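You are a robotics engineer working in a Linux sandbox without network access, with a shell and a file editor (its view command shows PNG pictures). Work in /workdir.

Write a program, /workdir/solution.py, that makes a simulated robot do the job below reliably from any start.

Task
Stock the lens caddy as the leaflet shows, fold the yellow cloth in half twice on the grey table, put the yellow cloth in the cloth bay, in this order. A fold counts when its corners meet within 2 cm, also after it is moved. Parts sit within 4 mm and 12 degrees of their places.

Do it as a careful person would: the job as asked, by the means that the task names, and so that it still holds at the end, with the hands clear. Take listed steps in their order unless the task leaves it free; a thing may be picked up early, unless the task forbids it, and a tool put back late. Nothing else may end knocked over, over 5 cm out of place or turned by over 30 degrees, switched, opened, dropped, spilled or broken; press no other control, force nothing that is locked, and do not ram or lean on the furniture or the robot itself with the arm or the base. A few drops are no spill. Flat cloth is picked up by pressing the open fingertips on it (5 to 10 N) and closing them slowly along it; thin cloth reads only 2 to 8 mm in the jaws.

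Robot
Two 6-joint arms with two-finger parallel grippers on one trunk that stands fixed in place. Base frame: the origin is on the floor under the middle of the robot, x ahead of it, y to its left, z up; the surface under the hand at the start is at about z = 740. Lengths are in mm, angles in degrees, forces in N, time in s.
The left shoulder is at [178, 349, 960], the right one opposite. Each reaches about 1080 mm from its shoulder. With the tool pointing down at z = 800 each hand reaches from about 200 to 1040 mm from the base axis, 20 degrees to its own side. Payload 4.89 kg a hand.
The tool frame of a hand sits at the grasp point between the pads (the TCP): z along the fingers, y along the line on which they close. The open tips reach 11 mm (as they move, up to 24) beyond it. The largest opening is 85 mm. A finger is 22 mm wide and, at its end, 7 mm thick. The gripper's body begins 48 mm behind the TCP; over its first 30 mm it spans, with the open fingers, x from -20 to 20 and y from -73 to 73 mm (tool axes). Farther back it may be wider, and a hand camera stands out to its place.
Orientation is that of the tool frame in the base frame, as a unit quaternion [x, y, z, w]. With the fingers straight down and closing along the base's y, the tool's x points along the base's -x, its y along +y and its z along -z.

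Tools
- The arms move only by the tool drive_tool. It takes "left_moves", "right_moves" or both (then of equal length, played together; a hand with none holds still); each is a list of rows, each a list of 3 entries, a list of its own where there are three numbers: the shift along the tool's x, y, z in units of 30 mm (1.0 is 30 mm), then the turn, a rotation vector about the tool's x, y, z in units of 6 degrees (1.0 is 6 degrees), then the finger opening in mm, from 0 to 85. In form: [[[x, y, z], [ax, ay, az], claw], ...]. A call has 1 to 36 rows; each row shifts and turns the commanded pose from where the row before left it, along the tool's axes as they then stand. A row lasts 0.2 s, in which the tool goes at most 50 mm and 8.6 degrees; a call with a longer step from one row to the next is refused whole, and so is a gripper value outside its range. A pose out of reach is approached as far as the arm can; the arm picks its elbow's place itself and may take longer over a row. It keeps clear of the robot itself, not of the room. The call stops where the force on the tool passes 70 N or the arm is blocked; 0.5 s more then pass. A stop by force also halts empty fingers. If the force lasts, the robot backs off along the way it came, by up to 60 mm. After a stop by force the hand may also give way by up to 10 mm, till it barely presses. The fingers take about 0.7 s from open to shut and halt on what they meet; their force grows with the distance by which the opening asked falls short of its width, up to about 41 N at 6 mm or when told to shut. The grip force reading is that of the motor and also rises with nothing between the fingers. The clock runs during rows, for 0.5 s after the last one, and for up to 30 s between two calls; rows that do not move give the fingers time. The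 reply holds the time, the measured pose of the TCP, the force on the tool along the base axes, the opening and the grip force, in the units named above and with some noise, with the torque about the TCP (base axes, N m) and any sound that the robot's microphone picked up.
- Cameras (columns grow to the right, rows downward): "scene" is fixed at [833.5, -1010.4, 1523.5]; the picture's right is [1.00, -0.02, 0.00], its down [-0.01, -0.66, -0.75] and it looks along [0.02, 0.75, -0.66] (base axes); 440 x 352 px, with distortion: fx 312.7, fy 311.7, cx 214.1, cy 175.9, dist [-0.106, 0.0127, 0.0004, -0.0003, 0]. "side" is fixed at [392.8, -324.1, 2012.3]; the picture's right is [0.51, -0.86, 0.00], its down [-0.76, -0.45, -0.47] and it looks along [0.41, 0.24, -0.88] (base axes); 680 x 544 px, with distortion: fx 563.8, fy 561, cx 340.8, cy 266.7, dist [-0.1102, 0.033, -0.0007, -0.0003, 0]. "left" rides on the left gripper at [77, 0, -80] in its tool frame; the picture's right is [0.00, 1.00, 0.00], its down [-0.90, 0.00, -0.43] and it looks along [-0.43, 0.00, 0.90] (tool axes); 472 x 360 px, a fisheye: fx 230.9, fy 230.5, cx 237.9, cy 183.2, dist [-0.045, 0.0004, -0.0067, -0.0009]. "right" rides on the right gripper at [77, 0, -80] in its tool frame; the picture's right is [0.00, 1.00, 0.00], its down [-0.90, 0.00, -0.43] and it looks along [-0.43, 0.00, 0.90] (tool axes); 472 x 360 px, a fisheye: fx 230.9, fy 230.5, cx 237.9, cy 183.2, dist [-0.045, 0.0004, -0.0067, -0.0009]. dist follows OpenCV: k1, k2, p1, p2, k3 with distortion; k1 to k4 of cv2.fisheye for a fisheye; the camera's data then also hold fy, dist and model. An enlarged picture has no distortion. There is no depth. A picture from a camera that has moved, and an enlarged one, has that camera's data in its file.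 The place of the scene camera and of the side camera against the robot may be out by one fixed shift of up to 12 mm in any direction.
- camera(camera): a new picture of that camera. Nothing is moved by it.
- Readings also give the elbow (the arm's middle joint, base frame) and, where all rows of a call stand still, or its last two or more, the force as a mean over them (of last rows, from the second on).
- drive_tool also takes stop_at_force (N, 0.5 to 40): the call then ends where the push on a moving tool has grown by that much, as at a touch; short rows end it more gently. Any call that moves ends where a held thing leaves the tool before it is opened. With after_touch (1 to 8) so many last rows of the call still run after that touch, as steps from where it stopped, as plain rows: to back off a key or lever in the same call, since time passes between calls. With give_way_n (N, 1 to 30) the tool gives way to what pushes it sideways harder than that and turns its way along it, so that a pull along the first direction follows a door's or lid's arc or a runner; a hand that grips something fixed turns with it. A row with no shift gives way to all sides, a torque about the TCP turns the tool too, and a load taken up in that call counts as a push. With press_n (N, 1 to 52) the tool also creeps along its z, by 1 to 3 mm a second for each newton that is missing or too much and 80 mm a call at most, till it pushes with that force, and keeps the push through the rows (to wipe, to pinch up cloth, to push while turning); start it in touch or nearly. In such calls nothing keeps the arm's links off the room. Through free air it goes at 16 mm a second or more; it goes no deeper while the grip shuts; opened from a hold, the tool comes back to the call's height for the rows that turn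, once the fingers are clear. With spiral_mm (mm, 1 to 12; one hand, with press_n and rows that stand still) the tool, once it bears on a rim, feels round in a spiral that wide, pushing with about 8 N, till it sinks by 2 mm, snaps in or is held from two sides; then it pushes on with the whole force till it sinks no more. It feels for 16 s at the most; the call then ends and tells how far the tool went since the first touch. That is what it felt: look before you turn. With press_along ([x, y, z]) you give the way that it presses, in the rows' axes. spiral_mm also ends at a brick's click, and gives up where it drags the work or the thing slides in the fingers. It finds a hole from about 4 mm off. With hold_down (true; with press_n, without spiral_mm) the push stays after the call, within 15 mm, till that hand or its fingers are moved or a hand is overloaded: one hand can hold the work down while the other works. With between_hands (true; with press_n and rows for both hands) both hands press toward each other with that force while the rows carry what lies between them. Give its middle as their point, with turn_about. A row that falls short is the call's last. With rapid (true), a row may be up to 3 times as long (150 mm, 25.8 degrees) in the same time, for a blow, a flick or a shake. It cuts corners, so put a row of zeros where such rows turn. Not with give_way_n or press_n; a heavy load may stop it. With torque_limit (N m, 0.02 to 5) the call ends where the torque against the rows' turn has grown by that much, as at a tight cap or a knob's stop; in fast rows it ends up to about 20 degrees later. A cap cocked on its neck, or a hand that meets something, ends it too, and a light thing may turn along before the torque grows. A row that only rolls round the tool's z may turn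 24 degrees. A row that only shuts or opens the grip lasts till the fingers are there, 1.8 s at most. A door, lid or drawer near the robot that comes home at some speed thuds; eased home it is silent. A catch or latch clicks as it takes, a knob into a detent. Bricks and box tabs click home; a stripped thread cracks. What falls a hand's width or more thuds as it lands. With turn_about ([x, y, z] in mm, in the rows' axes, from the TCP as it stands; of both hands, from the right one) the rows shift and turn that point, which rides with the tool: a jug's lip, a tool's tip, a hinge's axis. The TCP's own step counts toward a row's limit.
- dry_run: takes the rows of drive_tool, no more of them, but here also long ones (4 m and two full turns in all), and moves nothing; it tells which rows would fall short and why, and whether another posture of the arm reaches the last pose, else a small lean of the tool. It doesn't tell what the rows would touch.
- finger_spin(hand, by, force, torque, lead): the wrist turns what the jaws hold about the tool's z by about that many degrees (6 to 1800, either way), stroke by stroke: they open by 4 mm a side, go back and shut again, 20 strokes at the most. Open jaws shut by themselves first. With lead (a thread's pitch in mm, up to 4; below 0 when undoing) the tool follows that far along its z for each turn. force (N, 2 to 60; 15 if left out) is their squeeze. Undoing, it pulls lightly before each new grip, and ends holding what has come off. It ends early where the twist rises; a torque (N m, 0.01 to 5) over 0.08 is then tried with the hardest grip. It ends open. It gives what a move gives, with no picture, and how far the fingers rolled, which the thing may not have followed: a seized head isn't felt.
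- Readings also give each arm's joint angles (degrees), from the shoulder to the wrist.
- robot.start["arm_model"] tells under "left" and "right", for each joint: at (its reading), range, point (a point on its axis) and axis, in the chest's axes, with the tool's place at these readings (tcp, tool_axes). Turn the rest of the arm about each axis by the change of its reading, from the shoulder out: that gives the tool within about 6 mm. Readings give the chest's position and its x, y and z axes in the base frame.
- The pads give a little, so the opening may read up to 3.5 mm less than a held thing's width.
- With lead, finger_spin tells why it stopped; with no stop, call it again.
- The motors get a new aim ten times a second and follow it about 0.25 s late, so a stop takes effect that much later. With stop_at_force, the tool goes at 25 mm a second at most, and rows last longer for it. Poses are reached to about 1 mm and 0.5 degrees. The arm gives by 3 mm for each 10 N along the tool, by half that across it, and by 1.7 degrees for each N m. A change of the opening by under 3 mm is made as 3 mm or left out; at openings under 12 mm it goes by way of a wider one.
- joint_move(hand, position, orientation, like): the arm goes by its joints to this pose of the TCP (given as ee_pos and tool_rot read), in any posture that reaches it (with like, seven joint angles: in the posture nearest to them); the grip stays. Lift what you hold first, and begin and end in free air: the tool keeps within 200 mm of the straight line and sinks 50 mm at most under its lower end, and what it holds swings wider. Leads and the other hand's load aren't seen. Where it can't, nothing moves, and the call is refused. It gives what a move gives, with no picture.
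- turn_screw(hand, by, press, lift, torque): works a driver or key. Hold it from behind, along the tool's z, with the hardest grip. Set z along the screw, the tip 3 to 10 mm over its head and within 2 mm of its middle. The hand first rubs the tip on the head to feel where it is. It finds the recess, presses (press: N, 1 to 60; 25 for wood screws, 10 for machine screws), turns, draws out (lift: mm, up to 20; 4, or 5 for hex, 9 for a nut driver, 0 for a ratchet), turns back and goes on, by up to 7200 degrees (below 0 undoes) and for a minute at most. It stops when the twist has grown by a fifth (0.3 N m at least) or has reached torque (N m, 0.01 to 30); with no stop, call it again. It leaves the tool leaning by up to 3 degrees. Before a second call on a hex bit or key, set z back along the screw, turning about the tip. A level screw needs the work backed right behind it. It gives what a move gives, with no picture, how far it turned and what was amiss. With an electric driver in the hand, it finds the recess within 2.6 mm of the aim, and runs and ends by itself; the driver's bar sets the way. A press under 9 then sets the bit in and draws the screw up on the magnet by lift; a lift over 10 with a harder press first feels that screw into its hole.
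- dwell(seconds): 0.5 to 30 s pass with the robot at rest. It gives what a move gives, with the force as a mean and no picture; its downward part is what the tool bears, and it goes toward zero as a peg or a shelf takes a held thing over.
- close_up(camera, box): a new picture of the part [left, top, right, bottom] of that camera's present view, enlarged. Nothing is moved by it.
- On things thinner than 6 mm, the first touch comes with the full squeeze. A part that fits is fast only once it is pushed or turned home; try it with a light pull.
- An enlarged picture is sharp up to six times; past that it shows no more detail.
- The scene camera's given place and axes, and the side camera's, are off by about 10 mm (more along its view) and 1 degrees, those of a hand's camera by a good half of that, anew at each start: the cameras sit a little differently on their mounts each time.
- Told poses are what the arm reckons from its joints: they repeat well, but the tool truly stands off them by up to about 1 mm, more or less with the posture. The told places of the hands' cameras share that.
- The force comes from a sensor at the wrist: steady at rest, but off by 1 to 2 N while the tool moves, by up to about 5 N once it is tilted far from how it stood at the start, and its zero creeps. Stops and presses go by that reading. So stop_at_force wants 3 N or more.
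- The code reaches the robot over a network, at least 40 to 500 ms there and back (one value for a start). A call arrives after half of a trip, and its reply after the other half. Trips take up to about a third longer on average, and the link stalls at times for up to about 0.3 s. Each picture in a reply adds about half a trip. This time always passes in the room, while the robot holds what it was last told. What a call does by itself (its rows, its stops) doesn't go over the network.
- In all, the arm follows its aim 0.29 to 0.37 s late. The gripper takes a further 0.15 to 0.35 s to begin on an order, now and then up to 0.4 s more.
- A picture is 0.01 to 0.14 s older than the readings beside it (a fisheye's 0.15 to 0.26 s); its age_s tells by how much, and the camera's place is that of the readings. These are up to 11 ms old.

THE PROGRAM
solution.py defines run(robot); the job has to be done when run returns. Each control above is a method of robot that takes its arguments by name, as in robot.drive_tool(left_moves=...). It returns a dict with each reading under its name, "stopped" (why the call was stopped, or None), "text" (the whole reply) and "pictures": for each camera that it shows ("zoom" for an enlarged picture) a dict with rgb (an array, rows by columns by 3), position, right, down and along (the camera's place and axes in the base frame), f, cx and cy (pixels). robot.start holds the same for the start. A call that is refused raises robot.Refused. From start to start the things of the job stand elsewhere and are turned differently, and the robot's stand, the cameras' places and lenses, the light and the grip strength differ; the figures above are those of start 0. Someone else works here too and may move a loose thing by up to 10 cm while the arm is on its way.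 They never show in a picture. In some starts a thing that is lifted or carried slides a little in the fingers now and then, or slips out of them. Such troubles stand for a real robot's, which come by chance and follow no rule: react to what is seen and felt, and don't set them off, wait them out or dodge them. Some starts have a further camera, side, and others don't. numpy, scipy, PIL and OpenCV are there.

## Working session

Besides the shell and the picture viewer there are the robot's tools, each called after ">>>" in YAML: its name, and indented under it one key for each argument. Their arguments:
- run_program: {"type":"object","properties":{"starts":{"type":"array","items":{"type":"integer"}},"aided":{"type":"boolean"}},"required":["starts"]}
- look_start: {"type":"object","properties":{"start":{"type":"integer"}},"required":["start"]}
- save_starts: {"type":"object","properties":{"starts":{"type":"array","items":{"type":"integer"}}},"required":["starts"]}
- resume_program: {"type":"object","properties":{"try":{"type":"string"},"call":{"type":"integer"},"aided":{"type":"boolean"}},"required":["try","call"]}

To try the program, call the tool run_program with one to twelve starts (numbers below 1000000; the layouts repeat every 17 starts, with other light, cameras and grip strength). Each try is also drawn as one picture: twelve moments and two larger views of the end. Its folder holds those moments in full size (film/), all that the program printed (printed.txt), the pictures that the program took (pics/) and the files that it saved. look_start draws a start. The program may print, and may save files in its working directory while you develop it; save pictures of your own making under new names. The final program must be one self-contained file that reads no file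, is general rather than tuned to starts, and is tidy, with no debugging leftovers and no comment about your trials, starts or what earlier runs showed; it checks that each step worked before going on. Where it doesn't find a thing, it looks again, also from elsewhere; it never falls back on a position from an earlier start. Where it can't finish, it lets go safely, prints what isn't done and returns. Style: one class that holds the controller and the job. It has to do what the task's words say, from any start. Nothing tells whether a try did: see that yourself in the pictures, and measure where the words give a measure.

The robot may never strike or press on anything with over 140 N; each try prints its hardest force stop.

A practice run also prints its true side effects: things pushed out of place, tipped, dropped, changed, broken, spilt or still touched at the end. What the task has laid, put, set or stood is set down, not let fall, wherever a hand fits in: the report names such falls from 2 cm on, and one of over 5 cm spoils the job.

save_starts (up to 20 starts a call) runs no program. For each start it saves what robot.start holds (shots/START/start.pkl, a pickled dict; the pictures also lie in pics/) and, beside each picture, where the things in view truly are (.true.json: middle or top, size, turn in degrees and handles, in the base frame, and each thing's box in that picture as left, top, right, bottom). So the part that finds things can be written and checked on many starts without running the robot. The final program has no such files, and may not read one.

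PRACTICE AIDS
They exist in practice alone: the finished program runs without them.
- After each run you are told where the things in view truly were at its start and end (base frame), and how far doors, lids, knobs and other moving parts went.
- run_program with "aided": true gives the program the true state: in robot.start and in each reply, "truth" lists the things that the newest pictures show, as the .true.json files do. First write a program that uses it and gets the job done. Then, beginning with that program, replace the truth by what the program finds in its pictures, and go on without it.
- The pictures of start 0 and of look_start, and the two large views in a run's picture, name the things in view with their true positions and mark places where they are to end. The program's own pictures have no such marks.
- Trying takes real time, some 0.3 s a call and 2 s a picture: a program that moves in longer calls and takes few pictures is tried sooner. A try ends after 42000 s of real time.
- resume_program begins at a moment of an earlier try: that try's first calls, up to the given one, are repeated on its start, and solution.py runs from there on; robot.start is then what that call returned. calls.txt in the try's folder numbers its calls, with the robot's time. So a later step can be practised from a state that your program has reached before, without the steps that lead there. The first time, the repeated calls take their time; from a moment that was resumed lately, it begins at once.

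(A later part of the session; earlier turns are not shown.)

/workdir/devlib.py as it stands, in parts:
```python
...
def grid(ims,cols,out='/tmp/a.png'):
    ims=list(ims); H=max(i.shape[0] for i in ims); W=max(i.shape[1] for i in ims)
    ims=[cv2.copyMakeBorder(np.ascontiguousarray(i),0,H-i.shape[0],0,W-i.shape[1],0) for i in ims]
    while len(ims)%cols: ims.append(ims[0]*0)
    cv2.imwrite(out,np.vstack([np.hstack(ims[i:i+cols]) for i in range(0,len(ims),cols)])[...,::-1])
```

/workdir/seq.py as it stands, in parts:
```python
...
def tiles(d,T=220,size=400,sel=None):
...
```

View /tmp/a.png

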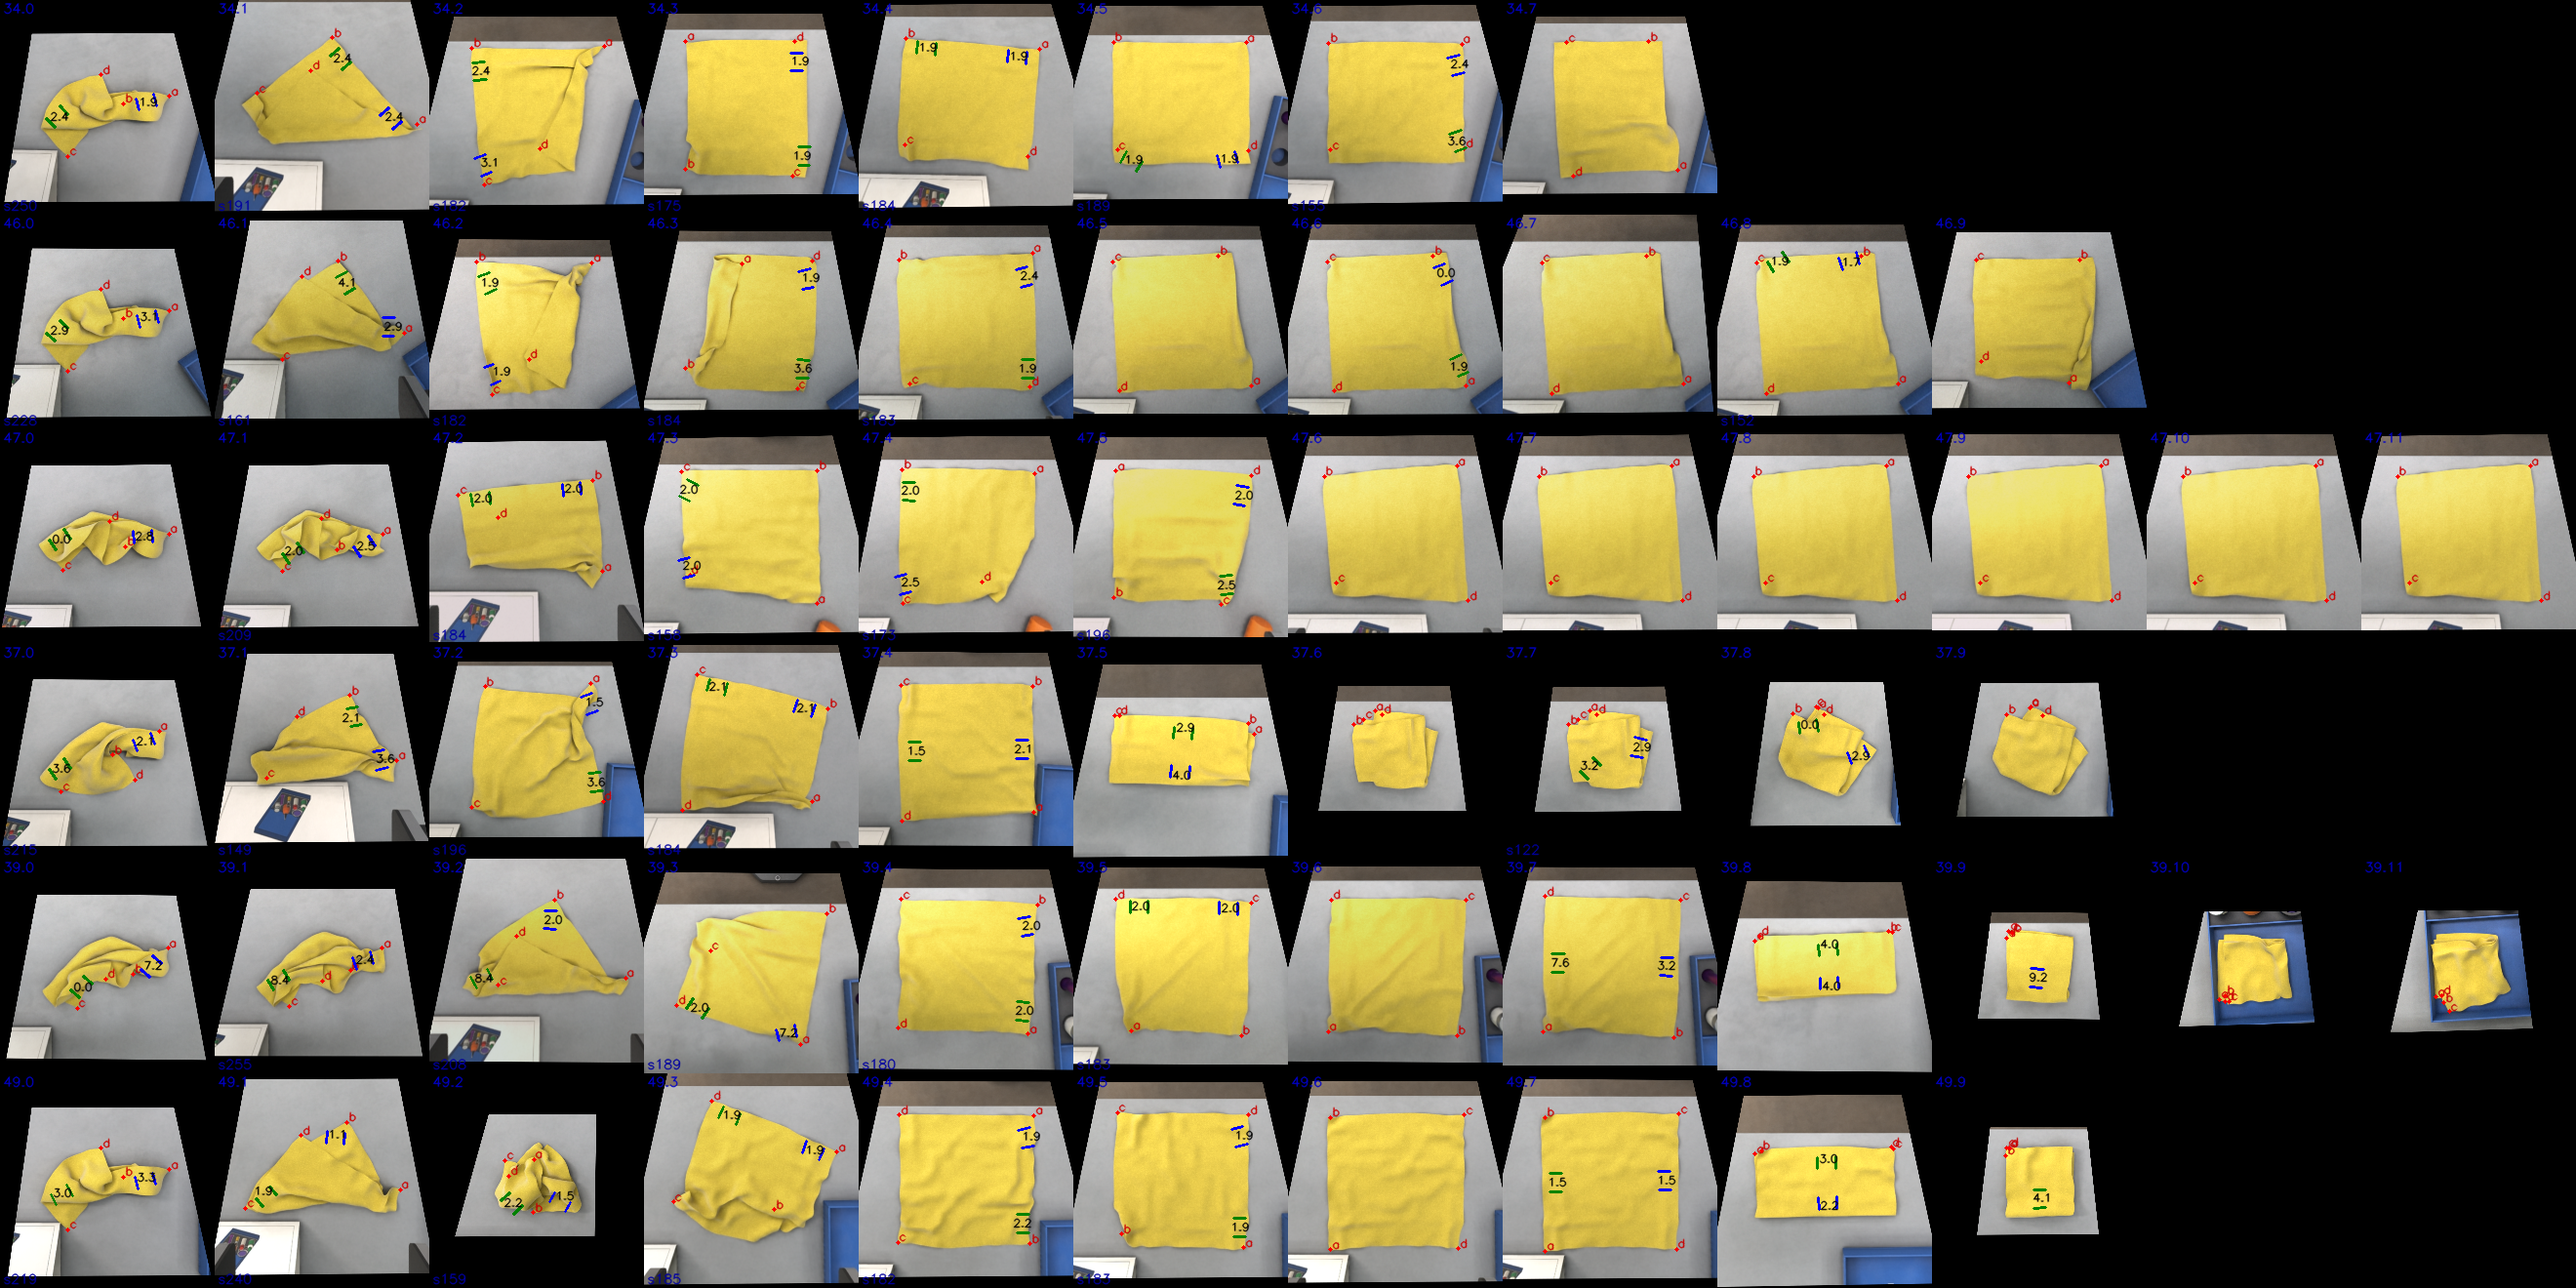

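```bash
cd /workdir && cat dec.py; for s in 39 40 42 43 45 49; do echo == $s; awk '/PAIRS fold2/{f=1} f' runs/042_start$s/log.txt | grep -E "CL |pinched|way into|snug" | cut -c7-13,19-230 | sed 's/ sides.*//' | head -9; grep "CL STATE" runs/042_start$s/log.txt | tail -4 | head -1 | cut -c19-120; done
```

```text
# dec.py RUN starts : corner offsets stage by stage from the last flat state on
import re,sys,numpy as np
np.set_printoptions(linewidth=200)
for S in sys.argv[2:]:
    L=[l[13:].split(None,1)[1].strip() for l in open(f'/workdir/runs/{sys.argv[1]}_start{S}/log.txt') if len(l[13:].split())>1 and re.match(r'\s*\d+\s+[\d.]+ c',l)]
    st=[i for i,l in enumerate(L) if l.startswith('halve')]
    if not st: continue
    print('==',S); k=max(i for i in range(st[0]) if L[i].startswith('CL STATE')); fold=0
    for l in L[k:]:
        if l.startswith('pinched'): print('   grip',*re.findall(r'\] (\d+\.\d+)',l)); fold+=1
        if not l.startswith('CL'): continue
        tag=l[3:l.index('[')].strip(); q=np.array(eval(l[l.index('[['):l.index(']]')+2]),float); d=np.linalg.norm(q[:,None]-q,axis=-1)
        if d.max()<120: print('   %-10s max %2d'%(tag,d.max()),*['%s%s'%(n,(p-q.mean(0)).round().astype(int).tolist()) for n,p in zip('abcd',q)])
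        elif np.sort(d.ravel())[7]<60:
            P=[(0,1),(3,2)] if d[0,1]<d[0,3] else [(0,3),(1,2)]
            print('   %-10s'%tag,*['%s%s %s'%('abcd'[a],'abcd'[b],(q[a]-q[b]).astype(int).tolist()) for a,b in P])
        elif tag.startswith('STATE'): print('   %-10s'%tag,q.astype(int).tolist())
== 39
 948.0  way into bay 50.84 [686.1,-78.5,752.0,-9.1] [790.3,-117.8,752.0,-17.9] [888.6,-112.1,752.0,3.6] [924.3,27.2,752.0,72.3]
 964.8  pinched left [655.1,-71.0,765.9,-95.1,0.2,0.2] [-26.1,1.3,4.8] 9.20
 965.9  CL taken [[556, -119, 743], [561, -112, 744], [559, -114, 745], [570, -125, 741]] 777.00 0.20
 975.2  CL hang [[954, -84, 744], [950, -73, 745], [959, -71, 748], [962, -71, 741]] 774.00 0.21
 980.5  CL placed [[971, 87, 749], [963, 98, 752], [974, 105, 754], [974, 99, 745]] 780.00 0.22
 982.7  CL opened [[971, 87, 749], [963, 98, 752], [974, 104, 754], [974, 98, 745]] 771.00 0.24
 991.8  CL STATE [[971, 87, 749], [963, 98, 752], [974, 105, 754], [974, 98, 745]] 771.00 0.24
 991.8  snug [2.4,26.8] 5
1004.5  CL drawn [[977, 86, 750], [989, 100, 745], [1004, 108, 745], [975, 98, 744]] 774.00 0.25
 CL STATE [[567, -123, 743], [571, -115, 743], [569, -117, 746], [580, -127, 741]] 764.00 0.23 sides [
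== 40
 828.0  way into bay 53.55 [691.1,-150.8,752.0,-6.5] [755.7,-190.9,752.0,-23.4] [816.8,-188.9,752.0,-3.7] [826.1,-52.8,752.0,75.9]
 841.6  pinched right [676.2,-143.3,767.1,-90.6,-0.0,0.5] [-20.3,0.6,4.1] 4.00
 842.9  CL taken [[562, -197, 741], [565, -198, 745], [587, -213, 743], [576, -201, 741]] 773.00 0.23
 849.9  CL hang [[860, -178, 741], [861, -175, 747], [883, -151, 741], [866, -164, 741]] 771.00 0.24
 855.4  CL placed [[878, 13, 761], [878, 13, 764], [896, 45, 747], [877, 12, 753]] 777.00 0.23
 857.8  CL opened [[878, 13, 761], [878, 13, 764], [896, 46, 748], [877, 12, 753]] 777.00 0.25
 CL STATE [[838, -395, 741], [827, -152, 741], [580, -154, 746], [586, -400, 741]] 751.00 0.94 sides [
== 42
 832.0  way into bay 35.75 [637.9,-44.8,752.0,-0.9] [740.8,-22.2,752.0,12.7] [759.5,17.2,752.0,39.5] [758.1,51.3,752.0,60.0]
 850.2  pinched left [554.0,-44.0,766.6,-93.1,0.1,0.4] [-25.6,1.3,5.5] 4.80
 852.2  CL taken [[457, -71, 741], [451, -88, 740], [474, -115, 741], [476, -91, 741]] 789.00 0.23
 859.0  CL hang [[725, -47, 741], [738, -58, 741], [780, -52, 741], [751, -43, 741]] 786.00 0.24
 864.6  CL placed [[794, 98, 746], [809, 92, 745], [862, 105, 745], [814, 99, 745]] 791.00 0.24
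 866.9  CL opened [[794, 98, 746], [808, 91, 745], [862, 104, 745], [814, 99, 745]] 785.00 0.26
 878.2  CL STATE [[794, 98, 746], [808, 91, 745], [862, 104, 746], [814, 99, 745]] 776.00 0.28
 878.2  snug [4.2,8.9] 5
 890.0  CL drawn [[794, 96, 745], [813, 86, 745], [867, 97, 746], [815, 99, 745]] 781.00 0.29
 CL STATE [[468, -70, 741], [460, -86, 741], [475, -112, 743], [483, -89, 741]] 774.00 0.27 sides [24.
== 43
 968.1  way into bay 54.53 [593.5,-183.8,752.0,-4.2] [690.1,-227.9,752.0,-19.7] [793.0,-231.5,752.0,-0.8] [826.5,-97.7,752.0,72.0]
 983.4  pinched right [573.6,-177.1,766.3,-88.2,0.4,0.1] [-21.1,-1.4,3.3] 3.80
 984.8  CL taken [[486, -238, 742], [489, -238, 747], [493, -243, 741], [488, -246, 742]] 780.00 0.21
 994.5  CL hang [[854, -201, 742], [856, -199, 747], [862, -199, 741], [862, -202, 742]] 777.00 0.21
1000.1  CL placed [[874, -19, 747], [873, -18, 752], [878, -18, 746], [880, -18, 747]] 781.00 0.21
1002.7  CL opened [[874, -19, 747], [873, -18, 752], [878, -18, 746], [880, -19, 747]] 769.00 0.23
1022.4  CL STATE [[874, -19, 747], [873, -18, 752], [878, -18, 746], [880, -19, 747]] 769.00 0.23
1022.4  snug [20.1,20.4] 5
1036.5  CL drawn [[903, -33, 745], [904, -32, 747], [878, -19, 745], [881, -20, 745]] 783.00 0.26
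 CL STATE [[490, -239, 742], [493, -240, 746], [497, -243, 741], [492, -247, 742]] 761.00 0.24 sides [
== 45
 956.5  way into bay 33.39 [701.5,-229.0,752.0,-1.8] [779.1,-216.5,752.0,8.4] [767.4,-182.5,752.0,43.6] [754.8,-130.9,752.0,73.8]
 971.2  pinched right [621.0,-226.5,766.5,-92.6,-0.2,-0.0] [-25.5,1.5,5.4] 5.20
 972.5  CL taken [[526, -282, 741], [510, -269, 744], [519, -278, 750], [537, -281, 750]] 775.00 0.22
 978.8  CL hang [[771, -244, 741], [753, -254, 745], [763, -249, 752], [779, -228, 747]] 772.00 0.23
 984.4  CL placed [[820, -88, 748], [808, -86, 763], [815, -87, 763], [829, -66, 751]] 775.00 0.23
 986.6  CL opened [[820, -88, 749], [808, -86, 763], [814, -87, 764], [829, -68, 753]] 771.00 0.24
1005.1  CL STATE [[820, -88, 749], [808, -86, 763], [814, -87, 764], [829, -68, 753]] 770.00 0.25
1005.1  snug [-0.8,29.8] 5
1018.9  CL drawn [[820, -89, 747], [816, -88, 762], [835, -93, 764], [858, -79, 760]] 778.00 0.28
 CL STATE [[542, -287, 741], [525, -275, 744], [535, -283, 749], [538, -281, 750]] 758.00 0.26 sides [
== 49
1080.4  way into bay 47.49 [696.9,-255.1,752.0,-4.5] [762.4,-290.1,752.0,-19.9] [831.3,-281.6,752.0,2.2] [861.1,-141.0,752.0,72.1]
1095.2  pinched right [681.9,-248.5,766.3,-89.2,0.2,0.5] [-20.4,-0.1,3.3] 4.10
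1097.2  CL taken [[592, -314, 743], [607, -319, 741], [590, -319, 742], [589, -313, 743]] 787.00 0.22
1104.5  CL hang [[882, -252, 743], [891, -244, 741], [885, -254, 743], [880, -253, 743]] 783.00 0.22
1110.1  CL placed [[910, -76, 750], [912, -78, 745], [913, -79, 751], [909, -77, 751]] 788.00 0.21
1112.4  CL opened [[910, -76, 750], [912, -78, 745], [913, -79, 751], [909, -78, 751]] 773.00 0.24
 CL STATE [[840, -400, 745], [594, -400, 754], [589, -151, 741], [838, -161, 741]] 754.00 0.95 sides [
```

```bash
cd /workdir && cat t30.py; cat > t36.py <<'EOF'
from seq import *
run,n=sys.argv[1],int(sys.argv[2]); ims=[]
for s in sys.argv[3:]:
    t=tiles(f'runs/{run}_start{s}',T=330,size=240,sel=lambda i,N:i>=N-n); ims+=t+[t[0]*0]*(n-len(t))
grid(ims,n*(2 if n<4 else 1))
EOF
python3 t36.py 042 5 39 42 43 45
```

```text
from t24 import *
ims=[]
for s in sys.argv[2:]:
    fs=sorted(glob.glob(f'runs/{sys.argv[1]}_start{s}/k*_cloth.pkl'))
    for f in fs[-2:]:
        j,ps,d=ld(f); t=d['t']; q=np.array(t['own_corners'],float); mid=np.r_[t['centre'][:2],748.]
        T=480; size=200
        g=j.plane(mid-size/2,mid+size/2,size/T,748.)
        im=np.clip(j.sample(ps[0]['tone'],j.project(ps[0],g))*160,0,255).astype(np.uint8).copy()[:T,:T]
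        im=np.ascontiguousarray(im)
        for k,c in enumerate(q):
            u=tuple(int(v) for v in ((c[:2]-g[0,0,:2])*T/size)[::-1]); cv2.circle(im,u,2,(255,0,0),-1); cv2.putText(im,'abcd'[k]+str(int(c[2]-740)),(u[0]+3,u[1]-3),0,.45,(255,0,0),1,cv2.LINE_AA)
        ims.append(im)
grid(ims,4)
```

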